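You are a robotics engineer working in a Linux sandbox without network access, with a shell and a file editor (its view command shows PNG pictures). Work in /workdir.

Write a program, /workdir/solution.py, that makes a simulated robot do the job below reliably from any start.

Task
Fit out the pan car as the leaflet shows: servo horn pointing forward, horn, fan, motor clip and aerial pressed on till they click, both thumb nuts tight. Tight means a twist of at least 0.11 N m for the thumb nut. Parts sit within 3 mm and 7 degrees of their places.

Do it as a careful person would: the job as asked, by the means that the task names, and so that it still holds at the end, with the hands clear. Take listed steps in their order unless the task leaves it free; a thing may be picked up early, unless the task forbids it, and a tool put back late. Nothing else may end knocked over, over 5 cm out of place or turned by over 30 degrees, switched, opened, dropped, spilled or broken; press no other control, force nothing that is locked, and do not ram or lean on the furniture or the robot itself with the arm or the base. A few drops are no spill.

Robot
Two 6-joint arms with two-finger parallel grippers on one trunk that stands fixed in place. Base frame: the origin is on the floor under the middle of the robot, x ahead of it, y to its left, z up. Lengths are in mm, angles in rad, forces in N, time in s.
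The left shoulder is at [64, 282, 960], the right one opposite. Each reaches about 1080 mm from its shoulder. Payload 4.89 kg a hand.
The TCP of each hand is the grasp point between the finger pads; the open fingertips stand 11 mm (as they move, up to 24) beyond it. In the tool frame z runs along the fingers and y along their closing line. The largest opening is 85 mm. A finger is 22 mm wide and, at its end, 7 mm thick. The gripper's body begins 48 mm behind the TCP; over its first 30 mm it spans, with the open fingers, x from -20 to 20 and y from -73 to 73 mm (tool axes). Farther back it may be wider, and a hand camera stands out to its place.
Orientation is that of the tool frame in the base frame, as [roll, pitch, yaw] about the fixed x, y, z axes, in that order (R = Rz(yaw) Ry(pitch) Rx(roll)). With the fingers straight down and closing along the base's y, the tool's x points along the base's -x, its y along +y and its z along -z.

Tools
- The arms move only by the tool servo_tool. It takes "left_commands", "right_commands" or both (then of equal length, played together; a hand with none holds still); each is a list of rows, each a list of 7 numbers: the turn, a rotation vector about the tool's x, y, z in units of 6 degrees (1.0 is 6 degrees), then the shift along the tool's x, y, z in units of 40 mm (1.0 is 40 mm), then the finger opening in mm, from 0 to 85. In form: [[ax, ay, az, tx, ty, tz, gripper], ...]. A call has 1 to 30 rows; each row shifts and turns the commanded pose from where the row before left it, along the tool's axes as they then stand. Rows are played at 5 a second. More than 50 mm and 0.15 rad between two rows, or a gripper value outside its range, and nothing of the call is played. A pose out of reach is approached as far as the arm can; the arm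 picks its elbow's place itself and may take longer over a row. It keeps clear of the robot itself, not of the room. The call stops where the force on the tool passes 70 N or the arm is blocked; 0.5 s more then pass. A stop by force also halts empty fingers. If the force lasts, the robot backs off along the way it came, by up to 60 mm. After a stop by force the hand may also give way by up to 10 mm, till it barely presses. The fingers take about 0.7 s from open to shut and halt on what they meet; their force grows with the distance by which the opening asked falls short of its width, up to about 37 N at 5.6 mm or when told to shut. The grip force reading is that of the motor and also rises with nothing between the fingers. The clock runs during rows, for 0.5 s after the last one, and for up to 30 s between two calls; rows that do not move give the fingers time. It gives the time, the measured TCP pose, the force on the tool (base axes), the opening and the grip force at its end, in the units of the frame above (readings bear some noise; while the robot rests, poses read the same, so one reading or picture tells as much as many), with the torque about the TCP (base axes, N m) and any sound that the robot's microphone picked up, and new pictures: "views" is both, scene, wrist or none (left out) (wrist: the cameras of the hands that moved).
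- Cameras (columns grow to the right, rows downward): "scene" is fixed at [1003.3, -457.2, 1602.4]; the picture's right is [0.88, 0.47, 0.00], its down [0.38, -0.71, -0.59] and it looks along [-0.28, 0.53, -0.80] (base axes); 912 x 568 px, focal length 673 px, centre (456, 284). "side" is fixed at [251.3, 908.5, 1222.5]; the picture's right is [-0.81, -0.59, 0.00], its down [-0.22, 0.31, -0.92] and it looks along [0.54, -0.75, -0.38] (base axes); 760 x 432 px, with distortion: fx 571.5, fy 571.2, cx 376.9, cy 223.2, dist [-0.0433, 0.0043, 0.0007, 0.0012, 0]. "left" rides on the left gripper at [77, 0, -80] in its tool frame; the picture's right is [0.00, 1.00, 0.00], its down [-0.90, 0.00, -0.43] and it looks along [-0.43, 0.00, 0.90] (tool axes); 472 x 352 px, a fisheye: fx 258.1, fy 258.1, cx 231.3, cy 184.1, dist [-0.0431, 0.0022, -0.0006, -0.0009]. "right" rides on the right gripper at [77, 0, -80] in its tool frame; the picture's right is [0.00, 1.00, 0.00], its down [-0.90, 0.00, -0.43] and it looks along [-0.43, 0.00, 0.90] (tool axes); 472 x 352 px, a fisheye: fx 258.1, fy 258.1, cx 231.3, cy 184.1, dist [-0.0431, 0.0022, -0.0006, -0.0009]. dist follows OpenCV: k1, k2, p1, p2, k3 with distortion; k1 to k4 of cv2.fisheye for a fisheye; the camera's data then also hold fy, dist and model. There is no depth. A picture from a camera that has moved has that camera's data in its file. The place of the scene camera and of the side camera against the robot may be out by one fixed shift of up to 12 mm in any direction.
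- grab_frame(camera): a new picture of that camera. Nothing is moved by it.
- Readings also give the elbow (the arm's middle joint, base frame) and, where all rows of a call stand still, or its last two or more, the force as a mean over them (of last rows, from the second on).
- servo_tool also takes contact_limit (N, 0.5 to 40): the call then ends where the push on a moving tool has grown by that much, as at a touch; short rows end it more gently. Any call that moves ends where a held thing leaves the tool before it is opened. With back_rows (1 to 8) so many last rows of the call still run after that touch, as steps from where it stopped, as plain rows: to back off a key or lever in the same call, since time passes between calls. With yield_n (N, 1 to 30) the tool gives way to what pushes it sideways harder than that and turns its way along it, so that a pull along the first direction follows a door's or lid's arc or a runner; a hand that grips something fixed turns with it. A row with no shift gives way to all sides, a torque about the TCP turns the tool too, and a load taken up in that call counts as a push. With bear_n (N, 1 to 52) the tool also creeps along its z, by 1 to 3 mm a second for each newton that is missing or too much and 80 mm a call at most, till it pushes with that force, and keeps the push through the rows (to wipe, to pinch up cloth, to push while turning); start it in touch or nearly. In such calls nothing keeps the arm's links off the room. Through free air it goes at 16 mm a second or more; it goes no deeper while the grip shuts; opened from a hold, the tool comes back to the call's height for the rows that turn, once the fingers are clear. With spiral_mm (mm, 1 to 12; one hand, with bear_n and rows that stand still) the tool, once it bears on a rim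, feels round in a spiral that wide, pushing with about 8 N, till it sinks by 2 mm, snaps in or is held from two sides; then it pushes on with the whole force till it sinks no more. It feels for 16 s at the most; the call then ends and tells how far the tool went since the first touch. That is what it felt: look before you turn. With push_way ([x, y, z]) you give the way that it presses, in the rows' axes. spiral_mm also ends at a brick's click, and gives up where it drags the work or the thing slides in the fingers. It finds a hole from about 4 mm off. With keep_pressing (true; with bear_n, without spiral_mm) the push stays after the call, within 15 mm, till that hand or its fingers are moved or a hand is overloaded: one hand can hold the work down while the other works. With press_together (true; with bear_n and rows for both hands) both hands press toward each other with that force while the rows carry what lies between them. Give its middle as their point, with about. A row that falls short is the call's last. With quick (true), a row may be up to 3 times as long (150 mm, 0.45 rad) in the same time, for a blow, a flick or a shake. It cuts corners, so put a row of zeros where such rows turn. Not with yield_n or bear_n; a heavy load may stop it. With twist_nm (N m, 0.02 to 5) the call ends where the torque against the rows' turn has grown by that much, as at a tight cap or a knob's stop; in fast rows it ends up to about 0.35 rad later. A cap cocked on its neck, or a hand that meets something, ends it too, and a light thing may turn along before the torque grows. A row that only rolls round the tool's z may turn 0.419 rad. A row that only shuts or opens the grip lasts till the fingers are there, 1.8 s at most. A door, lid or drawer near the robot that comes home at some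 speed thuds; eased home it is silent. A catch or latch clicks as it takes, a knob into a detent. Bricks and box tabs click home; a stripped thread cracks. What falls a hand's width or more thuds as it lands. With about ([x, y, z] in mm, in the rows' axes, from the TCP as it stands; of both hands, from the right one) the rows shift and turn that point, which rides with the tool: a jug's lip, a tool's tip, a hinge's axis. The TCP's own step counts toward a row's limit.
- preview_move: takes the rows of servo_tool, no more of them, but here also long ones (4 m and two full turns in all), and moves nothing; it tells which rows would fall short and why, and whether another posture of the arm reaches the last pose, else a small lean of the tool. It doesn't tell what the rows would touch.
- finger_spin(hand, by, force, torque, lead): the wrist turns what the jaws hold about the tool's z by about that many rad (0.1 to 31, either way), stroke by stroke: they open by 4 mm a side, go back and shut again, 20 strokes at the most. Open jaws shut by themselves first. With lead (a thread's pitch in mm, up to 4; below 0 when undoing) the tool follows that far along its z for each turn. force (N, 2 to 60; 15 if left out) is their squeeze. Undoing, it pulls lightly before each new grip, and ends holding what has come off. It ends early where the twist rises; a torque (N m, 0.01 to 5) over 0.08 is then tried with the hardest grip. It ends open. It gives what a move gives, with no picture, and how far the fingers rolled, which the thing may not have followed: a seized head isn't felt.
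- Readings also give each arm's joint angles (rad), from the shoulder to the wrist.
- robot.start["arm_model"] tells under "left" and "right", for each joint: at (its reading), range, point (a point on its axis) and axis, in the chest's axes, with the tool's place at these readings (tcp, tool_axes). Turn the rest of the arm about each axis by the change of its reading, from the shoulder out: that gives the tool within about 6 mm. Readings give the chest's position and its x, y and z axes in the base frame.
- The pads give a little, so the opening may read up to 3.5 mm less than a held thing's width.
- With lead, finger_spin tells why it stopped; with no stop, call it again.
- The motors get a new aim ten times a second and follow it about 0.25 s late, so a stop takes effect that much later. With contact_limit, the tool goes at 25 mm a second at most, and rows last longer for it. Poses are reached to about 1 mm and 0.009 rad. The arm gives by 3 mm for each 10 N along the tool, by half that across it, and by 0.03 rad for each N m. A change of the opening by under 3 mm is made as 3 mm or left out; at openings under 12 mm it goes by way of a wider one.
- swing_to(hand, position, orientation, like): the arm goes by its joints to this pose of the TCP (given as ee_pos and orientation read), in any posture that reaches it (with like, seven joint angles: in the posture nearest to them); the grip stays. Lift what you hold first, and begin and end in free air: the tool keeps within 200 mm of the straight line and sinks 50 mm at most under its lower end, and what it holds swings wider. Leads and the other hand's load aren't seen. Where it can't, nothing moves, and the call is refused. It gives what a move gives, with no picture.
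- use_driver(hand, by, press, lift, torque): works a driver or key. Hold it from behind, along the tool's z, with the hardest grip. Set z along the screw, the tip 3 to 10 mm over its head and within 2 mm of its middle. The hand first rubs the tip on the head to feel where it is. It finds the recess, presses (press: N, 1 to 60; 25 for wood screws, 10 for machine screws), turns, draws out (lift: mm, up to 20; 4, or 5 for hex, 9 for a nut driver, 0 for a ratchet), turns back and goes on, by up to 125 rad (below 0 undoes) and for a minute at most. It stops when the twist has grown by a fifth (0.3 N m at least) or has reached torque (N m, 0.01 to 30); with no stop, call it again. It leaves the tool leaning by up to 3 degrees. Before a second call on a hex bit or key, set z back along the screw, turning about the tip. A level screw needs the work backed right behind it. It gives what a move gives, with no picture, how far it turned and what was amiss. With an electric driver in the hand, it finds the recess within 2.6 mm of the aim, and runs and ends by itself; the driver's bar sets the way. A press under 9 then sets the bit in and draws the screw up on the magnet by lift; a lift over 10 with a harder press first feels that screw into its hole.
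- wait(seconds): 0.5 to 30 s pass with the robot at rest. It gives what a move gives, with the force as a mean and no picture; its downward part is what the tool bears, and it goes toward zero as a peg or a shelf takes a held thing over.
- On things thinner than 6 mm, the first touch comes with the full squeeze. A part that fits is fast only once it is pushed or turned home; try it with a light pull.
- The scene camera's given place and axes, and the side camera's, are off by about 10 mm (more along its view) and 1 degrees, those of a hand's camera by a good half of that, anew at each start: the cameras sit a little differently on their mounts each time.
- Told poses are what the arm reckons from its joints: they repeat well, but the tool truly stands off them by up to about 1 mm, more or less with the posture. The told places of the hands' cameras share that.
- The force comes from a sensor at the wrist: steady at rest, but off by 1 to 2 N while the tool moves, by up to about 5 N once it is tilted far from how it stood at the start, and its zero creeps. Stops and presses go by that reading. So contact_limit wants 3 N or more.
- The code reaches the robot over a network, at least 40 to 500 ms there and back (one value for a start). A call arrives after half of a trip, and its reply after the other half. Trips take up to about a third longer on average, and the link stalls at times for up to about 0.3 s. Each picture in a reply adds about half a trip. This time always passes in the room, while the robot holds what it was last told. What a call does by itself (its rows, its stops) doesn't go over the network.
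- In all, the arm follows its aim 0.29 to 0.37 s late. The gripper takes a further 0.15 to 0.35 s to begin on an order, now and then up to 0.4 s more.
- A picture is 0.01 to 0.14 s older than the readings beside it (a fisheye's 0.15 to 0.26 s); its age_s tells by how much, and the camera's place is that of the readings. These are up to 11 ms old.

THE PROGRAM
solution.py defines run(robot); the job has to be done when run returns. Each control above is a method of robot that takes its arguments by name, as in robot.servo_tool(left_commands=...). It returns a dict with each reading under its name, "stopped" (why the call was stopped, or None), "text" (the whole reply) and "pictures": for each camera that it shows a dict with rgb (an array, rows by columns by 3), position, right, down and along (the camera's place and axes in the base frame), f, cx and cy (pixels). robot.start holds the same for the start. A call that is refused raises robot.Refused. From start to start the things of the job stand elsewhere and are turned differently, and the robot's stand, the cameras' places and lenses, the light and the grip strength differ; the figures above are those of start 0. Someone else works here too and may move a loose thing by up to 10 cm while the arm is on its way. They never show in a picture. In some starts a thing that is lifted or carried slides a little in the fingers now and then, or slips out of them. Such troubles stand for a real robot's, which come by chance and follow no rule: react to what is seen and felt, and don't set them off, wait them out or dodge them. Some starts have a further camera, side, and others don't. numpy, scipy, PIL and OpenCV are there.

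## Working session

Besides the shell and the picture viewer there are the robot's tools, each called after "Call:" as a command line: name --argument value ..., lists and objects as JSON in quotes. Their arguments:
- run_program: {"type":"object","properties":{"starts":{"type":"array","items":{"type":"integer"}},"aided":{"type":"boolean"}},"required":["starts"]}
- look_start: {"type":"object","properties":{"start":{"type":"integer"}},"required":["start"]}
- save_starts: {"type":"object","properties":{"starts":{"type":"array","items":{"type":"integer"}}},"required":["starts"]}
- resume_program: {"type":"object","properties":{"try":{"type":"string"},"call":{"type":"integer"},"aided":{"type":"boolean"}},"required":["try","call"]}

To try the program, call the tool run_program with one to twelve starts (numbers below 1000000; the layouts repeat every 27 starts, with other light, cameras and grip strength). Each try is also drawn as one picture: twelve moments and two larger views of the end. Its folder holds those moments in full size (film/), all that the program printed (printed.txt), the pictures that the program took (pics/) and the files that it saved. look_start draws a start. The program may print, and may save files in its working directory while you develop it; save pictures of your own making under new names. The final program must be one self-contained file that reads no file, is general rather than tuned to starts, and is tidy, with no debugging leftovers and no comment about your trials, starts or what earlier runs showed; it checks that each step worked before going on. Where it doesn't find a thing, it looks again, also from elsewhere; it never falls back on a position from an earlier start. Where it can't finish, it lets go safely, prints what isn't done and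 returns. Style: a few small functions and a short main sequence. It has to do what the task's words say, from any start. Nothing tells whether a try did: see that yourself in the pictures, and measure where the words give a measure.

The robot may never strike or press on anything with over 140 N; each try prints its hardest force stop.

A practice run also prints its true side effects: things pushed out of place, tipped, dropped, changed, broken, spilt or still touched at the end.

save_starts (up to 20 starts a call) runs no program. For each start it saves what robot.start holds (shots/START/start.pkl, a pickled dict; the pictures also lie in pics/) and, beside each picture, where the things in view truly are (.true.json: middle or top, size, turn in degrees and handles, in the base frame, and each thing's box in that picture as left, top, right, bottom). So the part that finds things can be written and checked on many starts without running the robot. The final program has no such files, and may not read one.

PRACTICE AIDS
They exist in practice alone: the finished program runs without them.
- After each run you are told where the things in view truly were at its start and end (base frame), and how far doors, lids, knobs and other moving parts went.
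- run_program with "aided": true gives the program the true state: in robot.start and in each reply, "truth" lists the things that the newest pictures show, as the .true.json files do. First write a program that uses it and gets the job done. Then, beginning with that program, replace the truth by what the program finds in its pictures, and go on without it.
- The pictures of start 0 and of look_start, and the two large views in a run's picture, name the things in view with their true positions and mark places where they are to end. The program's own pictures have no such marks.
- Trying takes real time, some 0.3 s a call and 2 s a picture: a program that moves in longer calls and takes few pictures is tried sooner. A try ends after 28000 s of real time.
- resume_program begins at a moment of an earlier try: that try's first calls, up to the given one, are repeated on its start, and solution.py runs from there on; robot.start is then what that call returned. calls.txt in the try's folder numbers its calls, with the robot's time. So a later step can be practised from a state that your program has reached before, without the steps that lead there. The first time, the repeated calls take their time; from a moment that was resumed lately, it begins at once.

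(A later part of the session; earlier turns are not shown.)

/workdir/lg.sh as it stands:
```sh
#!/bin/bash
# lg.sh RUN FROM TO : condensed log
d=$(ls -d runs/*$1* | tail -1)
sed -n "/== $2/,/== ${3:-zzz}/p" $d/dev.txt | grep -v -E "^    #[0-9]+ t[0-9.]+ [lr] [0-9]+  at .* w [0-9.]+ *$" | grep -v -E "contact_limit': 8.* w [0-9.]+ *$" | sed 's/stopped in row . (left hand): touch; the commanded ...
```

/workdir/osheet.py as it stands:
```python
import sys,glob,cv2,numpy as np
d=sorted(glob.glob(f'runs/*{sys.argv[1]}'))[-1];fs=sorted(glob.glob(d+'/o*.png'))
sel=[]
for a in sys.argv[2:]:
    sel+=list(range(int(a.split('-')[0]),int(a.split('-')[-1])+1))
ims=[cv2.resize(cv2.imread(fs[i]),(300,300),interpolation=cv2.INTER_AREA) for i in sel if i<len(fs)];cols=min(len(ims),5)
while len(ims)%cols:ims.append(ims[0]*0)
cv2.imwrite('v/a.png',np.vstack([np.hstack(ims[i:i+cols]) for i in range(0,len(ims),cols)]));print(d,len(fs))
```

```bash
cd /workdir && W=260 ./lg.sh 021_start16 servo speed | head -50; echo; W=260 ./lg.sh 021_start10 servo speed | head -50
```

```text
== servo
 plan servo 1.39 left tilts 0.0 0.0 grasp [-0. -0. 35.34] to [726. 313. 740.]
 find servo [0.51 0.51 0.4 ] [1. 1. 1.] [679.28 392.59 740. -0. -0. -73.92]
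 seen 0.51 [ 0.5 0.49 -0. -0. -0. -0.01] truth off (tool) [-0.8 0.2 0.5]
 hold 0.27 [-0.07 -0.53 0. ] [0. 0. 1.06] truth off (tool) [-0.5 -0.2 -0.5]
 #36 t136.4 l 2 {'contact_limit': 4} at [726.9 313.1 775.3] err [0.6 0.3 2.9] F [0.1 0.1 0.3] w 19.9 STOP 
 plan servo 0.13 left tilts 0.0 0.09 grasp [ 0. 0. 39.34] to [872.73 315.05 748.12]
 find servo [0.57 0.56 0.44] [1. 1. 1.] [726.05 312.81 740. -0. -0. 121.18]
 seen 0.57 [-0.2 0.05 -0. -0. -0. 1.18] truth off (tool) [-0.9 -0.3 0.5]
 hold 0.35 [-0.64 -0.22 -0. ] [-0. -0. 0.03] truth off (tool) [-0.3 -0.1 -0.5]
 wide 0.4 [-0.13 -0.04 0.76] [-0.02 1.58 -0.08]
 hold 0.36 [-0.04 -0. 0.05] [ 0. -0.13 -0.02] truth off (tool) [-0.3 -0.1 -0.3]
 car 0.35 [-0.18 0.16 0.54 0.03 0.21 -0.15]
 #48 t168.4 l 2 {'contact_limit': 5} at [872.8 315.4 788.7] err [0.7 0.4 6.8] F [-1. 0.2 0.8] w 19.9 STOP 
 seated [0. 0. 0.75]
 car 0.36 [ 0.15 -0.23 0.08 -0.06 -0.07 0.23]
 CHECK servo 0.47 [-0.27 -0.34 0.33 -0.27 -0.06 -0.49] 0.52
== horn
 plan horn 0.32 left tilts 0.0 0.16 grasp [ 0. -0. 26.48] to [882.58 316.04 787.16]
 find horn [0.66 0.66] [1. 1.] [ 661.86 334.44 740. 0. -0. -142.94]
 seen 0.66 [-0.11 1.23 0. 0. 0. 0.09] truth off (tool) [-0.3 0.6 -0.4]
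 hold 0.47 [-0.16 -0.36 0. ] [0. 0. 2.14] truth off (tool) [-1. 0. -0.4]
 wide 0.41 [ 0.93 0.03 -0.91] [-0.01 1.25 -0.02]
 hold 0.39 [0.02 0. 0.05] [-0. 0.01 -0. ] truth off (tool) [ 0.3 0.2 -1.3]
 car 0.38 [-0.07 0.46 -0.08 0.06 -0.1 0.06]
 #61 t201.3 l 2 {'contact_limit': 5} at [882.7 316. 814.8] err [0.3 0. 7.1] F [0.1 0.4 0.7] w 13.9 STOP 
 seated [0. 0. 1.09]
 #62 t204.1 l 8 {'bear_n': 18} at [883.6 315.7 814.3] err [ 1.2 -0.3 -0.5] F [-0.8 0.7 18.6] w 13.9 
 #63 t206.9 l 8 {'bear_n': 32} at [884. 315.5 812. ] err [ 1.6 -0.5 -2.3] F [-4.7 0.9 29.9] w 13.9 
 #64 t209.7 l 8 {'bear_n': 50} at [884.1 315.5 810.3] err [ 1.7 -0.5 -1.7] F [-7.3 -0.3 48.7] w 13.9 
 #68 t220.9 l 1 {'contact_limit': 5} at [881.7 316.3 819. ] err [-0.5 0.4 2.4] F [ 0.4 -0.1 -0.2] w 16.8 STOP 
 #69 t223.7 l 8 {'bear_n': 18} at [881.7 316.5 818.9] err [-0.5 0.6 -0.1] F [-2.6 2.5 17.9] w 16.8 
 #70 t226.4 l 8 {'bear_n': 32} at [881.9 317.1 818.5] err [-0.3 1.2 -0.4] F [-7. 3.2 31.9] w 16.8 
 #71 t229.1 l 8 {'bear_n': 50} at [881.9 317.6 818.3] err [-0.3 1.7 -0.2] F [-11.6 3.8 49.7] w 16.8 
 TROUBLE horn it does not click
 car 0.36 [ 0.25 -0.73 -0.29 -0.06 -0.07 -0.12]
 CHECK horn 0.16 [-0.76 -3.71 5.67 0.04 -0.15 -2.77] -0.07
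 find horn [0. 0.27 0.12 0.11 0. ] [1. 1. 1. 1. 1.] [941.03 358.14 740. 0. -0. -25.02]
 car 0.4 [889.52 244.41 740. -0.01 0.01 95.28]
 find strap [0.73 0.73 0.6 0.62] [1. 1. 1. 1.] [925. -84.37 740. 0. -0. 63.77]
 find battery [0.68 0.67] [1. 1.] [ 784.75 -205.16 740. 0. -0. 54.79]
 find aerial [0.61 0.61] [1. 1.] [905.34 556.54 740. 0. -0. -1.86]
 find brace [0.58 0.58] [1. 1.] [669.98 464.28 740. 0. -0. 52.95]
 find motor [0.56 0.56 0.24 0.15 0.15] [1. 1. 1. 1. 1.] [988.77 4.36 739.9 -0. -0. 122.91]
 find motor clip [0.63 0.63] [0. 0.] [692.93 74.98 746.8 52.84 -90.25 -90.25]
 find speed controller [0.51 0.51 0.4 ] [1. 1. 1.] [714.35 179.7 740. -0. -0. 118.38]
 find receiver [0.42 0.42 0.25] [1. 1. 1.] [686.08 249.63 740. -0. 0. 147.11]
 find horn [0.27 0. 0.18 0.02 0.26 0. ] [1. 1. 1. 1. 1. 1.] [940.61 357.32 740. 0. -0. -23.18]
 find fan [0.53 0.51 0.54] [1. 1. 1.] [ 799.5 -121.71 740. 0. 0. -23.34]
 find left thumb nut [0.67 0.67] [1. 1.] [704.21 -23.11 740. 0. -0. 12.85]

== servo
 plan servo 0.26 left tilts 0.0 0.15 grasp [ 0. 0. 39.34] to [816.21 383.35 748.04]
 find servo [0.36 0.36 0.25] [1. 1. 1.] [709.28 732.28 740. 0. -0. -29.71]
 seen 0.36 [ 0.9 0.03 -0. 0. -0. -0.14] truth off (tool) [-0.4 -0.1 0.5]
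 hold 0.27 [ 0.77 -0. -0. ] [ 0. -0. 0.08] truth off (tool) [-1.2 -0.1 -0.5]
 wide 0.34 [-0.67 -0.09 0.57] [ 0. -0.47 -0.17]
 hold 0.29 [-0.06 0. 0.04] [ 0. -0.07 -0.03] truth off (tool) [-0.8 0.4 0.4]
 car 0.33 [-0.05 0.36 -0.1 0.18 -0.09 -0.18]
 #37 t120.7 l 2 {'contact_limit': 5} at [816.9 383.8 788.3] err [-0.4 0.5 6.8] F [-0.1 0.1 1.8] w 20.1 STOP 
 seated [0. 0. 0.82]
 car 0.34 [-0.23 0.11 0.16 -0.12 0.05 -0.11]
 CHECK servo 0.48 [ 0.02 -0.4 0.13 -0.18 0. 0.36] 0.51
== horn
 plan horn 0.3 left tilts 0.0 0.19 grasp [ 0. -0. 26.48] to [826.14 383.5 786.73]
 find horn [0.61 0.61] [1. 1.] [ 688.85 484.35 740. 0. -0. -157.72]
 seen 0.61 [0.02 0.63 0. 0. 0. 0.15] truth off (tool) [-0.3 0.8 -0.4]
 hold 0.37 [-0.01 -0.11 0. ] [0. 0. 0.3] truth off (tool) [-0.3 0.9 -0.4]
 wide 0.31 [-1.04 0.06 1.04] [-0. -1.02 0.02]
 hold 0.28 [-0.01 -0. -0.06] [-0. -0.01 0. ] truth off (tool) [ 0. 0.1 -0.7]
 car 0.36 [ 0.22 -0.23 0.29 -0.08 -0.05 0.02]
 #50 t148.5 l 2 {'contact_limit': 5} at [826.8 383.4 815. ] err [ 0.2 -0.2 7.4] F [0.4 0.2 1.2] w 14.1 STOP 
 seated [0. 0. 1.42]
 #51 t150.8 l 8 {'bear_n': 18} at [827.3 383.6 814.6] err [ 0.7 -0. -0.4] F [-0.5 0.1 17.4] w 14.1 
 #52 t153.2 l 8 {'bear_n': 32} at [827.1 383.8 812.3] err [ 0.5 0.2 -2.3] F [-5.9 -0.5 31.1] w 14.1 heard: snap
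 car 0.38 [ 0.2 -0.09 -0.49 0. -0.1 0.1 ]
 CHECK horn 0.46 [ 0.11 -0.32 0.24 -0.51 0.18 -0.02] 0.57
== speed controller
```

```bash
cd /workdir && grep -E "^    #(4[5-9]|5[0-9]|6[0-3]) " runs/021_start11/dev.txt | cut -c1-200; echo; grep -E "^    #(6[0-9]|7[0-3]) " runs/021_start16/dev.txt | cut -c1-200; ls runs/021_start11 | head -20; sed -n 50,58p runs/021_start11/calls.txt | cut -c1-250
```

```text
    #45 t136.7 l 3  at [841.1 586.7 766.9] err [0.  0.  0.4] F [ 0.4 -0.4 -0.5] w 14.1  
    #46 t137.9 l 2  at [841.1 586.7 766.9] err [0.  0.  0.4] F [ 0.3 -0.4 -0.6] w 14.1  
    #47 t139.4 l 3  at [841.  586.7 811.1] err [-0.1  0.  -0.5] F [ 0.1  1.  -0.5] w 14.1  
    #48 t143.2 l 15  at [858.7 340.8 838.1] err [ 0.1 -0.1 -0.2] F [-0.3  0.6 -0.2] w 14.1  
    #49 t145.3 l 3  at [859.3 340.3 828.6] err [ 0.2  0.1 -0.3] F [ 0.4  1.5 -0.6] w 14.1  
    #50 t146.9 l 2 {'contact_limit': 5} at [859.2 340.2 814.9] err [ 0.1 -0.   6. ] F [-0.2  0.   0.8] w 14.1 STOP stopped in row 2 (left hand): touch; the commanded pose now lies on the row's line, a
    #51 t149.3 l 8 {'bear_n': 18} at [859.9 340.2 814.7] err [ 0.8 -0.  -0.2] F [-3.3  0.8 17.8] w 14.1  
    #52 t151.7 l 8 {'bear_n': 32} at [860.  340.2 811.8] err [ 0.9 -0.  -2.9] F [-5.6  1.6 30. ] w 14.1  
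    #53 t154.1 l 8 {'bear_n': 50} at [860.1 340.3 810.6] err [ 1.   0.1 -1.2] F [-10.    0.3  50.4] w 14.1  
    #54 t156.5 l 3  at [859.9 340.3 811.4] err [0.8 0.1 0.8] F [-0.3  0.4 -1. ] w 17.7  
    #55 t157.7 l 2  at [860.1 340.3 806.1] err [  1.    0.1 -16.5] F [-0.8  2.1 19.2] w 18.4  
    #56 t162.4 l 19  at [858.3 341.2 822.4] err [ -0.9   0.1 -10.7] F [ 0.2  0.7 -0.7] w 16.7  
    #57 t163.8 l 1 {'contact_limit': 5} at [858.9 340.7 819.3] err [-0.3 -0.4  2.2] F [ 0.2  1.1 -0.4] w 16.7 STOP stopped in row 1 (left hand): touch; the commanded pose now lies on the row's line, a
    #58 t166.2 l 8 {'bear_n': 18} at [858.9 340.2 819.2] err [-0.3 -0.9 -0.1] F [-5.3  0.5 17.8] w 16.7  
    #59 t168.6 l 8 {'bear_n': 32} at [858.9 340.  819.3] err [-0.3 -1.1  0.1] F [-7.4 -1.5 32.3] w 16.7  
    #60 t171.0 l 8 {'bear_n': 50} at [858.8 339.1 819.1] err [-0.4 -2.  -0.2] F [-12.   -1.7  48.7] w 16.7  
    #61 t172.2 l 2  at [860.5 340.5 819.2] err [  1.3  -0.6 -13.9] F [-0.9 -1.3 22.9] w 16.7  
    #62 t173.6 l 3  at [859.  341.1 836.3] err [ -1.5   0.6 -13.7] F [-0.1  0.  -1.6] w 16.7  
    #63 t175.4 l 5  at [859.5 349.5 900.2] err [-0.3 -0.   0.2] F [ 0.  -0.4 -1.4] w 84.7  

    #60 t199.3 l 3  at [882.7 315.8 827.4] err [ 0.3 -0.2 -0.3] F [ 0.2  0.7 -0.3] w 13.9  
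    #61 t201.3 l 2 {'contact_limit': 5} at [882.7 316.  814.8] err [0.3 0.  7.1] F [0.1 0.4 0.7] w 13.9 STOP stopped in row 2 (left hand): touch; the commanded pose now lies on the row's line, as far 
    #62 t204.1 l 8 {'bear_n': 18} at [883.6 315.7 814.3] err [ 1.2 -0.3 -0.5] F [-0.8  0.7 18.6] w 13.9  
    #63 t206.9 l 8 {'bear_n': 32} at [884.  315.5 812. ] err [ 1.6 -0.5 -2.3] F [-4.7  0.9 29.9] w 13.9  
    #64 t209.7 l 8 {'bear_n': 50} at [884.1 315.5 810.3] err [ 1.7 -0.5 -1.7] F [-7.3 -0.3 48.7] w 13.9  
    #65 t212.5 l 3  at [884.6 315.6 810.6] err [ 2.2 -0.4  0.3] F [-0.1  0.3  0.1] w 17.5  
    #66 t214.2 l 2  at [884.2 315.5 805.6] err [  1.8  -0.5 -16.7] F [-2.7 -0.9 21.1] w 18.0  
    #67 t219.1 l 19  at [880.1 316.3 820.7] err [ -2.1   0.4 -11.9] F [ 0.5  0.4 -0.5] w 16.8  
    #68 t220.9 l 1 {'contact_limit': 5} at [881.7 316.3 819. ] err [-0.5  0.4  2.4] F [ 0.4 -0.1 -0.2] w 16.8 STOP stopped in row 1 (left hand): touch; the commanded pose now lies on the row's line, a
    #69 t223.7 l 8 {'bear_n': 18} at [881.7 316.5 818.9] err [-0.5  0.6 -0.1] F [-2.6  2.5 17.9] w 16.8  
    #70 t226.4 l 8 {'bear_n': 32} at [881.9 317.1 818.5] err [-0.3  1.2 -0.4] F [-7.   3.2 31.9] w 16.8  
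    #71 t229.1 l 8 {'bear_n': 50} at [881.9 317.6 818.3] err [-0.3  1.7 -0.2] F [-11.6   3.8  49.7] w 16.8  
    #72 t230.6 l 2  at [883.9 317.6 818.9] err [  1.7   1.7 -13.7] F [ 2.7  3.3 24.9] w 16.8  
    #73 t232.4 l 3  at [881.9 316.3 836.2] err [ -2.   -1.3 -13.8] F [ 0.2  0.2 -0.9] w 16.8  
calls.txt
dev.txt
film
film.png
o000.png
o001.png
o002.png
o003.png
o004.png
o005.png
o006.png
o007.png
o008.png
o009.png
o010.png
o011.png
o012.png
o013.png
o014.png
o015.png
50 146.9 s servo_tool
51 149.3 s servo_tool
52 151.7 s servo_tool
53 154.1 s servo_tool
54 156.5 s servo_tool
55 157.7 s servo_tool
56 162.4 s servo_tool
57 163.8 s servo_tool
58 166.2 s servo_tool
```

```bash
cd /workdir && grep -h -E "bear_n" runs/0{16,17,18,21}*/dev.txt | grep -c snap; for d in runs/0{16,17,18,21}*; do echo -n "$d: "; awk '/^== /{p=$2" "$3} /bear_n/&&!/spiral/{ if (/snap/) {match($0,/bear_n.: [0-9]+/); printf "%s@%s; ", p, substr($0,RSTART+9,RLENGTH-9)} }' $d/dev.txt; echo; done
```

```text
52
runs/016_start0: horn @32; fan @50; motor clip@32; 
runs/016_start18: horn @32; fan @32; motor clip@32; aerial @32; 
runs/016_start23: horn @32; fan @32; motor clip@32; 
runs/017_start1: 
runs/017_start2: horn @32; fan @32; motor clip@18; 
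runs/017_start3: horn @32; fan @32; motor clip@32; 
runs/017_start4: horn @32; fan @32; motor clip@32; 
runs/017_start5: horn @32; fan @32; motor clip@18; 
runs/017_start6: horn @50; 
runs/018_start1: horn @32; fan @32; motor clip@18; aerial @32; 
runs/018_start7: horn @18; fan @32; motor clip@18; aerial @32; 
runs/018_start9: horn @32; fan @50; motor clip@32; 
runs/021_start10: horn @32; fan @32; motor clip@18; aerial @32; 
runs/021_start11: 
runs/021_start12: horn @32; fan @32; motor clip@18; 
runs/021_start15: horn @32; fan @32; motor clip@18; 
runs/021_start16: 
runs/021_start17: 
runs/021_start19: horn @32; fan @32; motor clip@32; aerial @32; 
runs/021_start9: horn @32; fan @50; motor clip@32; aerial @32; 
```

```bash
cd /workdir && grep -A3 -h -E "bear_n.*snap" runs/021_start{10,9}/dev.txt | grep "^    #" | cut -c1-130; echo; grep -A2 -h "spiral_mm" runs/021_start*/dev.txt | grep "^    #" | cut -c1-330 | head -12
```

```text
    #52 t153.2 l 8 {'bear_n': 32} at [827.1 383.8 812.3] err [ 0.5  0.2 -2.3] F [-5.9 -0.5 31.1] w 14.1  heard: snap
    #53 t155.8 l 3  at [827.1 383.7 812.7] err [0.5 0.1 0.4] F [0.2 0.1 0.6] w 17.5  
    #54 t157.1 l 2  at [826.9 383.7 808.1] err [  0.3   0.1 -16.2] F [0.3 0.1 0. ] w 17.5  
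    #55 t158.8 l 5  at [826.2 383.9 842.9] err [-0.7  0.2 -0.2] F [0.1 0.1 0.4] w 85.1  
    #93 t244.9 l 8 {'bear_n': 32} at [862.7 337.2 794.1] err [ 0.3  0.4 -0.9] F [-10.6   1.   31.3] w 30.0  heard: snap
    #94 t247.3 l 3  at [862.7 337.2 794.3] err [0.3 0.4 0.2] F [0.6 0.1 0.5] w 33.4  
    #95 t248.5 l 2  at [862.8 337.1 789.5] err [  0.4   0.3 -16.6] F [ 0.5 -0.2  0.1] w 33.4  
    #96 t250.2 l 5  at [862.8 337.  824.7] err [ 0.  -0.1  0.2] F [ 0.3  0.1 -0.3] w 85.1  
    #135 t343.0 l 8 {'bear_n': 18} at [814.7 202.3 815.1] err [ 0.6 -0.2 -1.3] F [-3.7  1.3 17.8] w 0.0  heard: snap
    #136 t344.1 l 2  at [814.7 202.5 818.1] err [ 0.6 -0.  -9.4] F [ 0.5 -0.1  0.3] w 0.0  
    #137 t345.9 l 5  at [814.5 203.3 853.3] err [-0.2  0.8  0.2] F [0.5 0.1 0. ] w 84.7  
    #284 t945.9 l 8 {'bear_n': 32} at [824.2 332.6 792.3] err [ 0.1 -0.4 -1.5] F [-9.9  0.5 33.5] w 3.0  heard: snap
    #285 t948.5 l 3  at [824.2 332.6 792.3] err [ 0.1 -0.4  0. ] F [0.2 0.1 0.2] w 12.2  
    #286 t949.6 l 2  at [824.5 332.8 789. ] err [  0.4  -0.2 -15.3] F [ 2.5 -0.6  2.5] w 12.9  
    #287 t951.4 l 5  at [823.9 332.8 822.7] err [-0.6  0.  -1.3] F [ 0.2  0.1 -0.4] w 85.1  
    #52 t160.5 l 8 {'bear_n': 32} at [846.1 186.9 810.8] err [ 0.7 -0.4 -3.5] F [-7.5  3.1 29.7] w 13.9  heard: snap
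    #53 t163.4 l 3  at [846.4 187.1 811.3] err [ 1.  -0.2  0.5] F [ 0.   0.5 -0.7] w 18.2  
    #54 t164.6 l 2  at [845.7 186.8 806.1] err [  0.3  -0.5 -16.7] F [-0.8  0.2  2.7] w 18.2  
    #55 t166.4 l 5  at [845.3 186.6 840.2] err [-0.4 -0.2 -0.9] F [-0.4  0.4 -0.4] w 85.1  
    #94 t255.3 l 8 {'bear_n': 50} at [882.  140.2 787.2] err [ 1.9  0.1 -8.5] F [-8.8  3.8 49.2] w 30.0  heard: snap
    #95 t258.0 l 3  at [882.7 140.4 787.4] err [2.6 0.3 0.2] F [-0.7  0.2 -0.4] w 34.0  
    #96 t259.8 l 2  at [882.7 140.2 786.6] err [  0.   -0.2 -12.8] F [-1.   0.8 28.2] w 33.3  
    #97 t261.6 l 5  at [880.8 140.1 805.1] err [ -1.9  -0.1 -16.5] F [-1.3  0.3 -0.3] w 85.1  
    #141 t373.3 l 8 {'bear_n': 32} at [827.7   8.  815.9] err [ 0.6  0.  -0.7] F [-9.1  5.3 33.3] w 0.0  heard: snap
    #142 t374.5 l 2  at [828.1   7.9 816.1] err [  1.   -0.1 -12.7] F [-2.6  1.9 10.1] w 0.0  
    #143 t376.3 l 5  at [827.9   7.8 845.2] err [-0.2 -0.1 -5.9] F [ 0.1  0.2 -0.8] w 85.1  
    #353 t1180.2 l 8 {'bear_n': 32} at [836.  136.8 793.1] err [ 0.2 -0.2 -1.8] F [-8.6  3.3 31.3] w 3.3  heard: snap
    #354 t1182.9 l 3  at [835.9 136.8 793.1] err [ 0.1 -0.2  0. ] F [0.  0.5 1.1] w 11.9  
    #355 t1184.1 l 2  at [836.3 136.7 789.5] err [  0.5  -0.3 -15.6] F [-0.5  0.7  3.3] w 12.9  
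    #356 t1186.5 l 5  at [836.1 136.8 823.4] err [-0.2  0.1 -1.1] F [ 0.2 -0.2  0.2] w 85.1  

    #291 t1132.6 l 8 {'bear_n': 8, 'spiral_mm': 3} at [895.4 385.1 772.8] err [  1.3  -1.3 -47.6] F [2.  6.5 6. ] w 38.0  the left tool went since the first touch: [0.9, -1.7, -0.8]
    #292 t1135.1 l 3  at [895.4 385.5 772.8] err [0.  0.4 0. ] F [ 0.   2.1 -0.5] w 41.6  
    #155 t410.2 l 8 {'bear_n': 8, 'spiral_mm': 3} at [915.9 139.5 781.4] err [ 1.7 -3.  -5.7] F [2.3 5.4 4.1] w 46.8  the left tool went since the first touch: [1.0, -2.6, -0.9]
    #156 t412.8 l 3  at [915.7 139.3 781.4] err [-0.2 -0.2  0. ] F [ 0.3  0.9 -0.3] w 50.4  
    #286 t1004.5 l 8 {'bear_n': 8, 'spiral_mm': 3} at [885.7 337.6 773.3] err [ -1.4  -2.1 -48.7] F [0.9 2.3 5.6] w 38.0  the left tool went since the first touch: [-1.6, -2.9, -1.0]
    #287 t1006.7 l 3  at [885.6 338.  773.2] err [-0.1  0.4 -0.1] F [ 0.1  2.4 -0.5] w 41.6  
    #193 t516.9 l 8 {'bear_n': 8, 'spiral_mm': 3} at [811.   73.3 802.1] err [  2.1  -0.4 -11.1] F [1.6 5.5 6.7] w 15.8  the left tool went since the first touch: [1.9, -0.4, -0.2]
    #194 t519.0 l 3  at [810.8  73.3 802. ] err [-0.2  0.  -0.1] F [-0.3 -0.6 -0.9] w 20.1  
    #314 t1093.3 l 8 {'bear_n': 8, 'spiral_mm': 3} at [837.9 276.1 773.8] err [ -2.6  -2.7 -48.2] F [ 0.2 -2.6  9.3] w 38.0  the left tool went since the first touch: [-2.8, -2.6, -0.7]
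    #315 t1095.6 l 3  at [837.8 276.2 773.8] err [-0.1  0.1  0. ] F [ 0.  -0.1  0.4] w 41.6  
```

```bash
cd /workdir && sed -n '/== horn/,$p' runs/021_start17/dev.txt | cut -c1-190 | head -40; grep -E "find (aerial|horn)" runs/021_start17/dev.txt | head -4; python3 osheet.py 021_start17 0-19
```

```text
== horn
  plan horn 3.77 left tilts 50.0 50.0 grasp [11.83  0.   23.76] to [776.75 530.64 740.  ]
    #41 t132.2 l 28  at [749.1 479.2 809.4] err [-0.1 -0.4  0.6] F [0.7 2.3 2.6] w 85.2  
 find horn [0.74 0.74 0.46 0.51] [1. 1. 1. 1.]  [750.39 468.07 740.    -0.     0.    92.15]
  seen 0.74 [ 0.27 -0.94  0.    0.    0.    0.81] truth off (tool) [0.7 0.1 0.2]
    #42 t135.2 l 5  at [749.5 479.6 804.1] err [-0.4 -0.3  0.3] F [0.6 2.2 2.2] w 24.0  
    #43 t136.3 l 2  at [749.8 479.6 784. ] err [-0.1 -0.3  0.2] F [0.5 2.2 2.2] w 24.0  
    #44 t137.8 l 2 {'contact_limit': 8} at [750.2 480.8 773.1] err [0.3 0.9 9.3] F [0.9 3.9 4.1] w 24.0 STOP stopped in row 2 (left hand): touch; the commanded pose now lies on the row's lin
  TROUBLE horn the fingers met something
    #45 t139.4 l 4  at [749.2 479.9 849.8] err [-0.7  0.  -0.2] F [0.4 2.3 1.6] w 24.0  
    #46 t144.9 l 24  at [750.2 476.5 900.2] err [ 0.1 -0.1  0.2] F [ 0.5  0.4 -0.1] w 85.2  
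 find horn [0.62 0.62 0.35] [1. 1. 1.]  [749.75 467.82 740.    -0.    -0.    91.36]
  plan horn 3.77 left tilts 50.0 50.0 grasp [11.83  0.   23.76] to [776.75 530.64 740.  ]
    #47 t152.5 l 25  at [749.5 480.  808.1] err [ 0.   0.4 -0.7] F [0.2 2.5 2.4] w 85.2  
 find horn [0.73 0.73] [1. 1.]  [750.33 467.46 740.    -0.     0.    92.3 ]
  seen 0.73 [-0.37 -0.57  0.    0.    0.    0.94] truth off (tool) [ 0.3 -0.  -0.3]
    #48 t155.1 l 5  at [749.6 479.5 803.3] err [-0.3  0.2 -0.5] F [0.1 2.2 2.1] w 24.4  
    #49 t156.2 l 2  at [749.4 479.4 783.6] err [-0.5  0.1 -0.2] F [0.6 2.1 2.3] w 24.4  
    #50 t157.8 l 2 {'contact_limit': 8} at [749.5 480.2 772.6] err [-0.4  0.9  8.8] F [0.7 3.5 3.6] w 24.4 STOP stopped in row 2 (left hand): touch; the commanded pose now lies on the row's 
  TROUBLE horn the fingers met something
    #51 t159.3 l 4  at [749.6 479.  850.1] err [-0.3 -0.3  0.1] F [0.8 2.1 1.3] w 24.4  
    #52 t164.8 l 24  at [750.3 476.4 899.7] err [ 0.3  0.4 -0.3] F [-0.1  0.   0.2] w 85.2  
 find horn [0.6  0.6  0.33] [1. 1. 1.]  [749.48 467.4  740.    -0.    -0.    91.52]
  plan horn 3.77 left tilts 50.0 50.0 grasp [11.83  0.   23.76] to [776.75 530.64 740.  ]
    #53 t172.5 l 25  at [748.8 479.3 808.5] err [-0.4  0.1 -0.3] F [0.6 2.1 2.3] w 85.2  
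 find horn [0.76 0.76] [1. 1.]  [750.17 467.68 740.    -0.    -0.    92.15]
  seen 0.76 [ 0.26 -0.69  0.   -0.    0.    0.63] truth off (tool) [ 0.4 -0.1 -0.1]
    #54 t174.9 l 4  at [749.7 480.  803.5] err [-0.   0.5 -0.3] F [0.5 2.2 2.1] w 24.4  
    #55 t176.0 l 2  at [749.9 479.9 783.6] err [ 0.2  0.4 -0.2] F [0.5 2.3 2.3] w 24.4  
    #56 t177.6 l 2 {'contact_limit': 8} at [749.6 480.1 771.6] err [-0.1  0.6  7.8] F [0.6 3.  3. ] w 24.4 STOP stopped in row 2 (left hand): touch; the commanded pose now lies on the row's 
  TROUBLE horn the fingers met something
    #57 t179.1 l 4  at [749.3 480.  849.5] err [-0.4  0.5 -0.5] F [0.7 2.3 1.8] w 24.4  
    #58 t184.7 l 24  at [750.3 476.4 899.5] err [ 0.4  0.2 -0.5] F [0.  0.2 0.2] w 85.2  
 find horn [0.6  0.6  0.34] [1. 1. 1.]  [749.59 467.94 740.    -0.    -0.    91.81]
  plan horn 3.77 left tilts 50.0 50.0 grasp [11.83  0.   23.76] to [776.75 530.64 740.  ]
    #59 t192.4 l 25  at [749.6 480.1 808.7] err [ 0.4  0.3 -0.1] F [0.6 1.9 2.2] w 85.2  
 find horn [0.77 0.77] [1. 1.]  [750.14 467.23 740.    -0.     0.    92.33]
  seen 0.77 [-0.72 -0.53  0.    0.    0.    0.51] truth off (tool) [ 0.1 -0.2 -0.5]
    #60 t195.4 l 4  at [749.5 479.  803.7] err [-0.2 -0.1 -0.1] F [0.9 2.5 2.4] w 24.0  
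    #61 t196.5 l 2  at [749.5 478.9 783.6] err [-0.2 -0.2 -0.2] F [0.6 2.2 2.6] w 24.0  
 find aerial [0.57] [1.]  [707.49 467.84 740.    -0.     0.    -0.84]
 find horn [0.66] [1.]  [749.46 467.77 740.    -0.    -0.    91.34]
 find horn [0.74 0.74 0.46 0.51] [1. 1. 1. 1.]  [750.39 468.07 740.    -0.     0.    92.15]
 find horn [0.62 0.62 0.35] [1. 1. 1.]  [749.75 467.82 740.    -0.    -0.    91.36]
runs/021_start17 27
```

View /workdir/v/a.png

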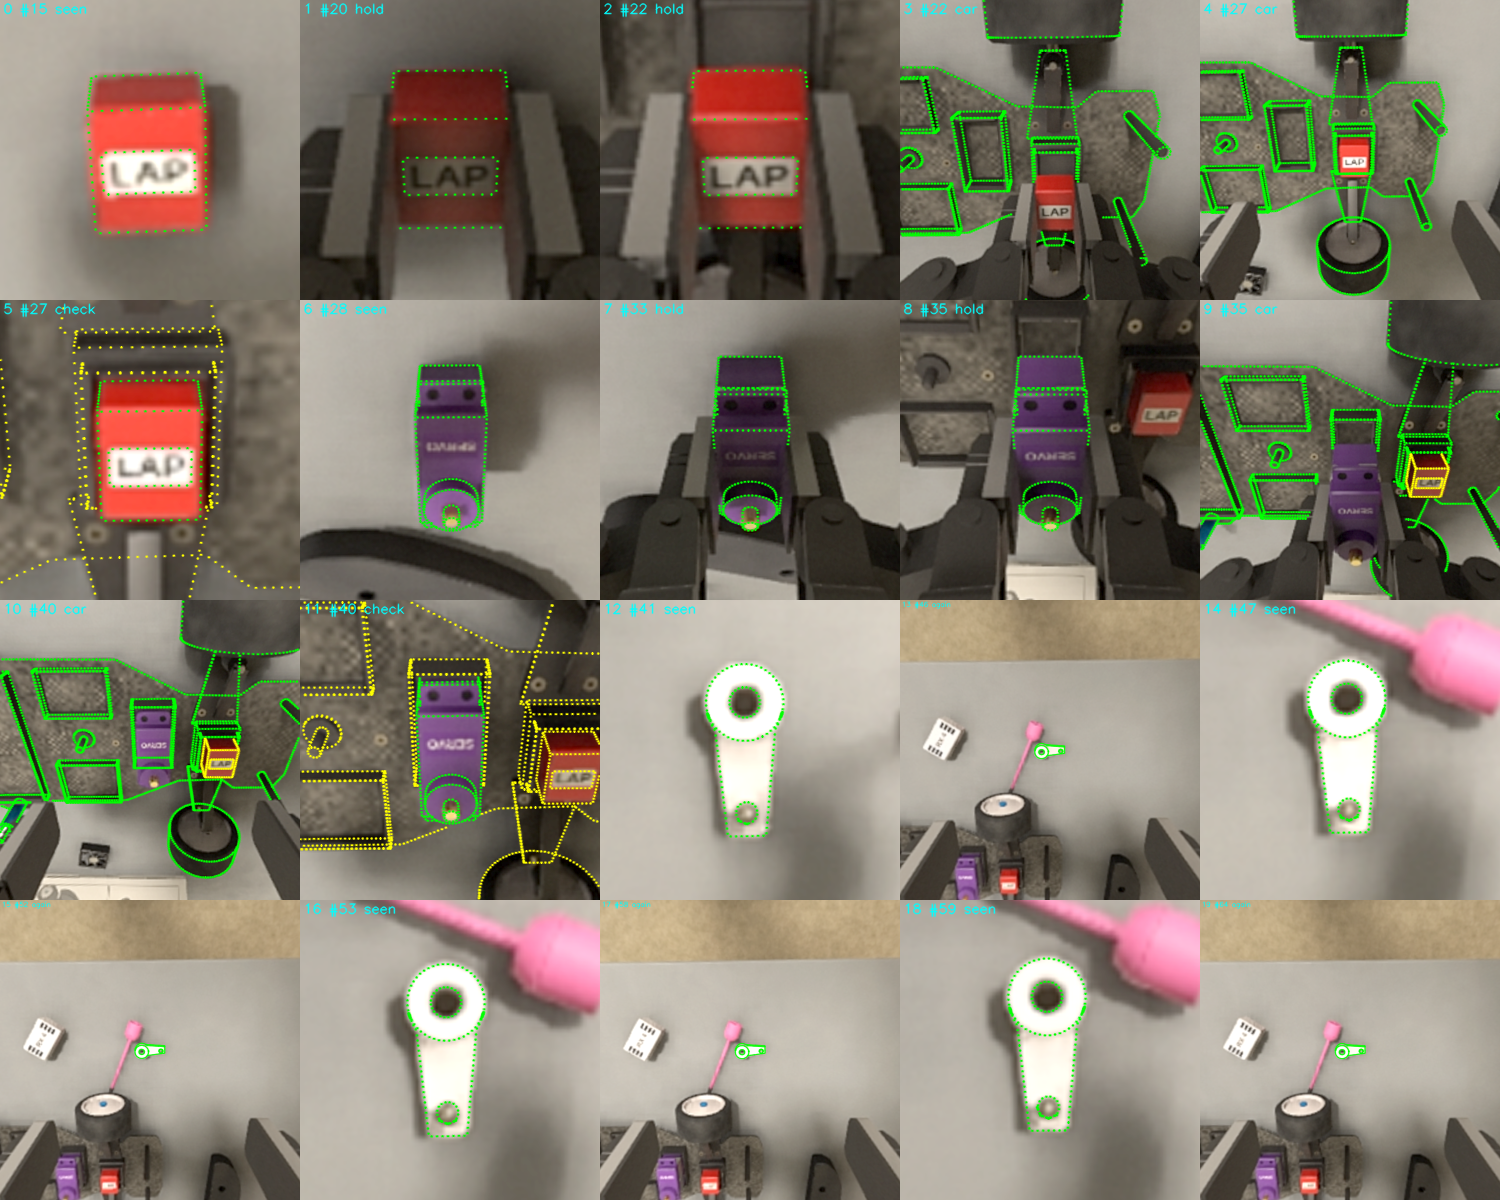

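```bash
cd /workdir && sed -n '/== foam/,$p' runs/021_start12/dev.txt | grep -v "^ find" | cut -c1-250 | head -34; for s in 9 10 15 19; do echo "-- $s"; sed -n '/== foam/,/== brace/p' runs/021_start$s/dev.txt | grep -E "TROUBLE|hold|wide|seated|spiral|CHECK|w 2[0-9]|w 3[0-9]" | cut -c1-150 | head -24; done
```

```text
== foam bumper
  plan foam bumper 0.12 left tilts 0.0 0.45 grasp [ 6.    0.   24.93] to [843.57 378.86 750.49]
    #256 t977.9 l 12  at [908.8 447.2 809.8] err [-0.9  0.1 -0.1] F [0.  0.1 0.1] w 84.8  
  seen 0.51 [-1.07 -1.06  0.   -0.   -0.   -0.18] truth off (tool) [ 0.7  0.1 -0.2]
    #257 t981.4 l 4  at [909.9 446.3 804.8] err [-0.8  0.4 -0.1] F [0.1 0.1 0.4] w 47.9  
    #258 t982.8 l 2  at [910.  446.3 785.1] err [-0.7  0.4  0.2] F [-0.1 -0.2  0.3] w 47.9  
    #259 t984.6 l 2 {'contact_limit': 8} at [910.1 446.3 765.5] err [-0.6  0.4  0.6] F [-0.1  0.2  0.3] w 47.9  
    #260 t986.9 l 3  at [910.  446.3 765.1] err [-0.7  0.4  0.2] F [-0.3 -0.3  0.2] w 31.3 STOP stopped in row 3 (left hand): the held thing left the tool; the commanded pose is now the measured one
  TROUBLE foam bumper stopped in row 3 (left hand): the held thing left the tool; the commanded pose is now the measured one
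    #261 t988.7 l 4  at [909.9 446.1 847. ] err [-0.8  0.2 -3. ] F [-0.3  0.   0. ] w 29.6 STOP stopped in row 4 (left hand): the held thing left the tool; the commanded pose is now the measured one
    #262 t990.7 l 5  at [909.6 446.  900. ] err [-1.1  0.1  0. ] F [ 0.1  0.1 -0.2] w 85.2  
  plan foam bumper 0.12 left tilts 0.0 0.45 grasp [ 6.    0.   24.93] to [843.57 378.86 750.49]
    #263 t994.2 l 6  at [909.5 447.5 810.2] err [-1.1 -0.3  0.3] F [-0.2  0.3  0. ] w 85.2  
  seen 0.53 [ 0.61 -0.15  0.   -0.   -0.    0.29] truth off (tool) [-0.3 -0.4 -0.2]
    #264 t997.6 l 4  at [910.8 448.7 805.2] err [0.  0.3 0.3] F [-0.3  0.   0.5] w 48.5  
    #265 t999.1 l 2  at [910.7 448.7 785. ] err [-0.1  0.3  0.1] F [-0.3  0.   0.1] w 48.5  
    #266 t1000.9 l 2 {'contact_limit': 8} at [911.1 448.9 764.4] err [ 0.3  0.5 -0.5] F [-0.2  0.2  0.2] w 48.5  
    #267 t1003.1 l 3  at [910.9 448.9 765.3] err [0.1 0.5 0.4] F [0.  0.1 1. ] w 28.1  
    #268 t1004.5 l 2  at [910.9 448.9 765.3] err [0.1 0.5 0.4] F [-0.1  0.1  0.7] w 28.1  
    #269 t1006.6 l 3  at [910.9 448.9 765.3] err [0.1 0.5 0.4] F [-0.2  0.2  0.4] w 40.5  
  TROUBLE foam bumper the fingers did not shut on it
    #270 t1008.5 l 4  at [911.3 448.9 850.1] err [0.5 0.5 0.1] F [-0.2  0.2  0. ] w 40.5  
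    #271 t1010.5 l 5  at [910.5 448.7 899.7] err [-0.3  0.3 -0.3] F [ 0.2  0.3 -0.4] w 85.2  
  plan foam bumper 0.12 left tilts 0.0 0.45 grasp [ 6.    0.   24.93] to [843.57 378.86 750.49]
    #272 t1013.9 l 6  at [909.6 448.2 809.9] err [-0.1 -0.1 -0. ] F [-0.2  0.   0.1] w 85.2  
  seen 0.52 [ 0.54 -0.35  0.   -0.   -0.    0.04] truth off (tool) [ 0.   0.2 -0.2]
    #273 t1017.3 l 4  at [910.3 448.8 804.9] err [ 0.3 -0.  -0. ] F [-0.1  0.   0.6] w 48.5  
    #274 t1018.7 l 2  at [910.3 449.  785. ] err [0.3 0.2 0.1] F [-0.2 -0.2  0.4] w 48.5  
    #275 t1020.5 l 2 {'contact_limit': 8} at [910.6 449.  764.9] err [ 0.6  0.2 -0. ] F [-0.3  0.1  0.3] w 48.5  
    #276 t1024.0 l 3  at [910.5 449.  764.9] err [ 0.5  0.2 -0. ] F [-0.2  0.1  0.3] w 28.4  
    #277 t1025.5 l 2  at [910.5 449.  765.4] err [0.5 0.2 0.5] F [-0.2 -0.1  0.8] w 28.1  
    #278 t1027.6 l 3  at [910.5 449.  765.4] err [0.5 0.2 0.5] F [-0.4  0.   0.3] w 40.5  
  TROUBLE foam bumper the fingers did not shut on it
    #279 t1029.4 l 4  at [910.4 449.1 850. ] err [0.4 0.3 0. ] F [-0.2  0.2  0.2] w 40.5  
-- 9
    #299 t1038.7 l 3  at [871.3 377.4 765.2] err [-0.6  0.   0.3] F [0.5 0.4 0.2] w 29.0  
    #300 t1040.5 l 2  at [871.4 377.4 765.6] err [-0.5  0.   0.7] F [0.2 0.3 3.1] w 24.8  
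    #301 t1042.1 l 3  at [871.5 377.4 764.2] err [-0.4  0.  -0.7] F [0.2 0.1 0.3] w 37.3  
  TROUBLE foam bumper the fingers did not shut on it
    #302 t1043.7 l 4  at [871.4 377.8 849.9] err [-0.5  0.4 -0.1] F [0.  0.6 0.5] w 37.3  
    #308 t1061.9 l 3  at [869.9 376.6 766.6] err [-0.3  0.2  1.7] F [-0.3  0.2  2.4] w 30.0  
    #309 t1063.1 l 2  at [869.9 376.6 766.6] err [-0.3  0.2  1.7] F [-0.6  0.3  3.1] w 30.0  
  hold 0.3 [ 0.3   0.82 -0.  ] [0.  0.  0.2] truth off (tool) [-0.9 -0.7 -0.2]
    #310 t1064.7 l 3  at [870.  376.5 810.6] err [-0.1  0.   0. ] F [0.1 0.5 0.1] w 30.0  
    #311 t1069.6 l 20  at [840.  278.6 842.7] err [ 0.1  0.  -0.2] F [0.5 0.3 0.9] w 30.0  
  wide 0.33 [-0.81  0.15  1.38] [ 0.03 -0.41  0.06]
  hold 0.3 [ 0.   -0.    0.28] [ 0.    0.11 -0.03] truth off (tool) [-0.5 -1.3  0.7]
    #312 t1071.5 l 3  at [840.8 279.  833.4] err [0.3 0.2 0.7] F [0.2 0.4 0.1] w 30.0  
    #313 t1073.1 l 3 {'contact_limit': 5} at [840.8 278.6 822. ] err [ 0.3 -0.2 53.3] F [0.2 1.3 0. ] w 37.0 STOP stopped in row 2 (left hand): touch;
  seated [ 0.   0.  47.3]
    #314 t1093.3 l 8 {'bear_n': 8, 'spiral_mm': 3} at [837.9 276.1 773.8] err [ -2.6  -2.7 -48.2] F [ 0.2 -2.6  9.3] w 38.0  the left tool went since 
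  spiral [-2.58 -2.74 -0.9 ]
  CHECK foam bumper 0.42 [ 0.79  0.5  -0.09 -0.49  0.28  0.2 ] 0.07
-- 10
    #242 t862.1 l 3  at [863.9 567.  765.8] err [ 0.  -0.1  0.9] F [-0.2  0.1  1.4] w 28.1  
    #243 t863.3 l 2  at [863.9 567.  765.8] err [ 0.  -0.1  0.9] F [0.1 0.  1.2] w 28.1  
  TROUBLE foam bumper the fingers did not shut on it
    #251 t879.2 l 3  at [863.8 567.7 765.7] err [-0.3  0.5  0.8] F [0.3 0.7 1.9] w 29.6  
    #252 t880.4 l 2  at [863.8 567.6 765.7] err [-0.3  0.4  0.8] F [0.6 1.1 2. ] w 29.6  
  hold 0.29 [-0.43  1.91  0.  ] [ 0.   -0.   -0.27] truth off (tool) [-0.2 -0.8 -0.2]
    #253 t881.9 l 3  at [864.  567.2 809.5] err [-0.  -0.1 -0.7] F [ 0.1  0.4 -0.3] w 29.6  
    #254 t884.5 l 9  at [821.5 471.  842. ] err [ 0.2 -0.4 -0.3] F [0.6 0.6 0.1] w 29.6  
  wide 0.32 [-0.8  -0.16  2.13] [-0.06 -0.69 -0.2 ]
  hold 0.25 [-0.01 -0.01  1.02] [-0.   -0.02  0.01] truth off (tool) [-0.1 -2.1 -0.3]
    #255 t886.3 l 3  at [822.1 472.  832.4] err [ 0.  -0.2 -0.3] F [0.4 0.  0.1] w 29.6  
    #256 t889.7 l 3 {'contact_limit': 5} at [822.4 472.  773.7] err [ 0.3 -0.2  5. ] F [0.5 0.4 1.7] w 38.0 STOP stopped in row 3 (left hand): touch; 
  seated [ 0.    0.   -0.96]
  CHECK foam bumper 0.39 [ 0.81  0.19 -0.34 -0.09  0.22  0.31] 0.07
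-- 15
    #285 t1101.7 l 3  at [910.1 446.9 765.3] err [0.5 0.4 0.4] F [ 0.2 -0.7  2. ] w 30.1  
    #286 t1103.2 l 2  at [910.1 446.9 765.3] err [0.5 0.4 0.4] F [ 0.3 -0.6  1.9] w 30.1  
  hold 0.34 [0.17 1.6  0.  ] [ 0.    0.   -0.01] truth off (tool) [-0.6 -2.1 -0.2]
    #287 t1105.2 l 3  at [910.  446.8 810.1] err [0.2 0.1 0. ] F [-0.2 -0.7  0.2] w 30.1  
    #288 t1107.8 l 7  at [894.1 385.3 842.4] err [-0.  -0.2 -0.4] F [ 0.  -0.2  0.1] w 30.1  
  wide 0.4 [-0.91 -0.07  1.23] [-0.04 -0.01 -0.  ]
  hold 0.33 [-0.04 -0.    0.53] [ 0.    0.   -0.04] truth off (tool) [-1.3 -1.8 -0.2]
    #289 t1110.1 l 3  at [893.8 386.9 832.6] err [-0.3  0.5  0.1] F [-0.2 -0.9  0.6] w 30.1  
    #290 t1112.1 l 3 {'contact_limit': 5} at [894.  386.6 820.4] err [-0.1  0.2 51.9] F [ 0.  -0.7 -0.7] w 36.7 STOP stopped in row 2 (left hand): tou
  seated [ 0.    0.   45.86]
    #291 t1132.6 l 8 {'bear_n': 8, 'spiral_mm': 3} at [895.4 385.1 772.8] err [  1.3  -1.3 -47.6] F [2.  6.5 6. ] w 38.0  the left tool went since the
  spiral [ 1.26 -1.3  -1.74]
  CHECK foam bumper 0.39 [ 0.25  0.17 -0.16 -0.14  0.54  0.76] 0.01
-- 19
    #271 t951.6 l 3  at [838.  549.9 766.1] err [-1.2 -0.5  1.2] F [-0.7  0.6  2.4] w 23.9  
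    #272 t953.4 l 2  at [838.2 550.6 765.1] err [-1.   0.2  0.2] F [0.3 1.1 0.3] w 28.1  
  TROUBLE foam bumper the fingers did not shut on it
    #280 t972.9 l 3  at [838.5 550.1 766.1] err [-0.2 -0.5  1.2] F [0.3 1.2 1.4] w 29.5  
    #281 t974.3 l 2  at [838.5 550.1 766.1] err [-0.2 -0.5  1.2] F [0.5 1.1 1.8] w 29.5  
  hold 0.28 [0.45 1.61 0.  ] [ 0.    0.   -0.01] truth off (tool) [-1.  -2.3 -0.2]
    #282 t975.7 l 3  at [838.4 550.7 810.1] err [-0.2  0.3 -0.3] F [ 0.8  0.9 -1.2] w 29.5  
    #283 t980.5 l 20  at [886.7 338.8 842.7] err [ 0.3 -0.6 -0.1] F [0.  0.5 0.1] w 29.5  
  wide 0.33 [-1.04 -0.17  1.89] [-0.05 -0.52 -0.13]
  hold 0.24 [ 0.   -0.    0.77] [-0.    0.05 -0.  ] truth off (tool) [-0.2 -1.8  0.4]
    #284 t982.2 l 3  at [886.9 340.  833.9] err [-0.2  0.3  0.2] F [ 0.2  0.8 -0.2] w 29.5  
    #285 t983.8 l 3 {'contact_limit': 5} at [886.8 340.3 822. ] err [-0.3  0.6 52.3] F [-0.3  0.5 -0.5] w 36.4 STOP stopped in row 2 (left hand): touc
  seated [ 0.    0.   46.31]
    #286 t1004.5 l 8 {'bear_n': 8, 'spiral_mm': 3} at [885.7 337.6 773.3] err [ -1.4  -2.1 -48.7] F [0.9 2.3 5.6] w 38.0  the left tool went since the
  spiral [-1.36 -2.12 -2.39]
  CHECK foam bumper 0.36 [ 0.5   0.34 -0.42 -0.11  0.   -0.55] 0.26
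```

```bash
cd /workdir && grep -h "CHECK" runs/0{16,17,18,20,21}_*/dev.txt | sed 's/left //; s/right //; s/  */ /g' | python3 -c "
import sys,re,collections
D=collections.defaultdict(list)
for l in sys.stdin:
    m=re.match(r' CHECK ([a-z ]+) ([\d.]+) \[.*\] ?(-?[\d.]+)?',l)
    D[m[1]].append((float(m[2]),m[3]))
for k,v in D.items():print(k.ljust(16),len(v),' '.join(f'{a}/{b}' if b else str(a) for a,b in sorted(v,key=lambda t:t[0])[:7]),'| suits',sorted(float(b) for a,b in v if b)[:5])
"; for s in 9 10 15 19; do tail -2 runs/021_start$s/dev.txt | cut -c1-60; done; grep -c TROUBLE runs/021_start*/dev.txt; grep -h TROUBLE runs/021_start{9,10,15,19}/dev.txt
```

```text
transponder      20 0.52 0.56 0.57/0.76 0.58/0.47 0.59/0.47 0.6 0.6/0.44 | suits [0.44, 0.46, 0.47, 0.47, 0.47]
servo            20 0.39/0.49 0.4 0.41 0.41 0.42/0.53 0.43/0.5 0.45 | suits [0.49, 0.49, 0.5, 0.5, 0.51]
horn             20 0.15/0.01 0.16/-0.07 0.18/-0.29 0.45/0.66 0.46 0.46/0.57 0.47 | suits [-0.29, -0.07, 0.01, 0.4, 0.4]
speed controller 16 0.26 0.34 0.36 0.36 0.36/0.63 0.37 0.37/0.62 | suits [0.57, 0.61, 0.62, 0.62, 0.63]
receiver         15 0.53/0.67 0.57 0.57/0.76 0.57/0.51 0.58 0.58 0.59/0.75 | suits [0.51, 0.66, 0.67, 0.68, 0.74]
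fan              15 0.34 0.36 0.37 0.37 0.37 0.38/0.23 0.4/0.26 | suits [0.23, 0.23, 0.23, 0.23, 0.24]
motor            15 0.35 0.44 0.45/0.45 0.45/0.46 0.45/0.64 0.45/0.61 0.47 | suits [0.44, 0.45, 0.45, 0.46, 0.61]
motor clip       15 0.54 0.55 0.57 0.57 0.57/0.78 0.58 0.58/0.8 | suits [0.76, 0.78, 0.79, 0.79, 0.79]
battery          15 0.58 0.59/0.69 0.59/0.13 0.6 0.6 0.6/0.12 0.6/0.15 | suits [0.11, 0.12, 0.13, 0.14, 0.14]
strap            15 0.45 0.48 0.48/0.57 0.53 0.53/0.59 0.53/0.63 0.54 | suits [0.57, 0.57, 0.57, 0.59, 0.63]
thumb nut        23 0.51 0.52/0.17 0.53/0.26 0.53/0.08 0.54 0.54/0.08 0.54/0.14 | suits [0.06, 0.08, 0.08, 0.13, 0.14]
foam bumper      7 0.36/0.26 0.38/0.1 0.39 0.39/0.07 0.39/0.01 0.42/0.07 0.45/0.12 | suits [0.01, 0.07, 0.07, 0.1, 0.12]
brace            7 0.65/0.51 0.68/0.58 0.69/0.62 0.69/0.57 0.71/0.59 0.72 0.72/0.58 | suits [0.51, 0.57, 0.58, 0.58, 0.59]
aerial           7 0.54/0.61 0.54/0.63 0.55/0.59 0.55/0.61 0.56/0.62 0.56/0.64 0.57 | suits [0.59, 0.61, 0.61, 0.62, 0.63]
    #357 t1191.5 l 17  at [ 561.3  520.9 1000.2] err [1.3 0.
== DONE
    #288 t955.7 l 14  at [559.1 519.3 999.5] err [-0.9 -0.7 
== DONE
    #321 t1212.1 l 16  at [ 560.2  519.2 1001.2] err [ 0.2 -
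== DONE
    #330 t1099.3 l 17  at [ 559.8  519.6 1000.6] err [-0.2 -
== DONE
runs/021_start10/dev.txt:1
runs/021_start11/dev.txt:8
runs/021_start12/dev.txt:8
runs/021_start15/dev.txt:0
runs/021_start16/dev.txt:8
runs/021_start17/dev.txt:8
runs/021_start19/dev.txt:1
runs/021_start9/dev.txt:1
  TROUBLE foam bumper the fingers did not shut on it
  TROUBLE foam bumper the fingers did not shut on it
  TROUBLE foam bumper the fingers did not shut on it
```

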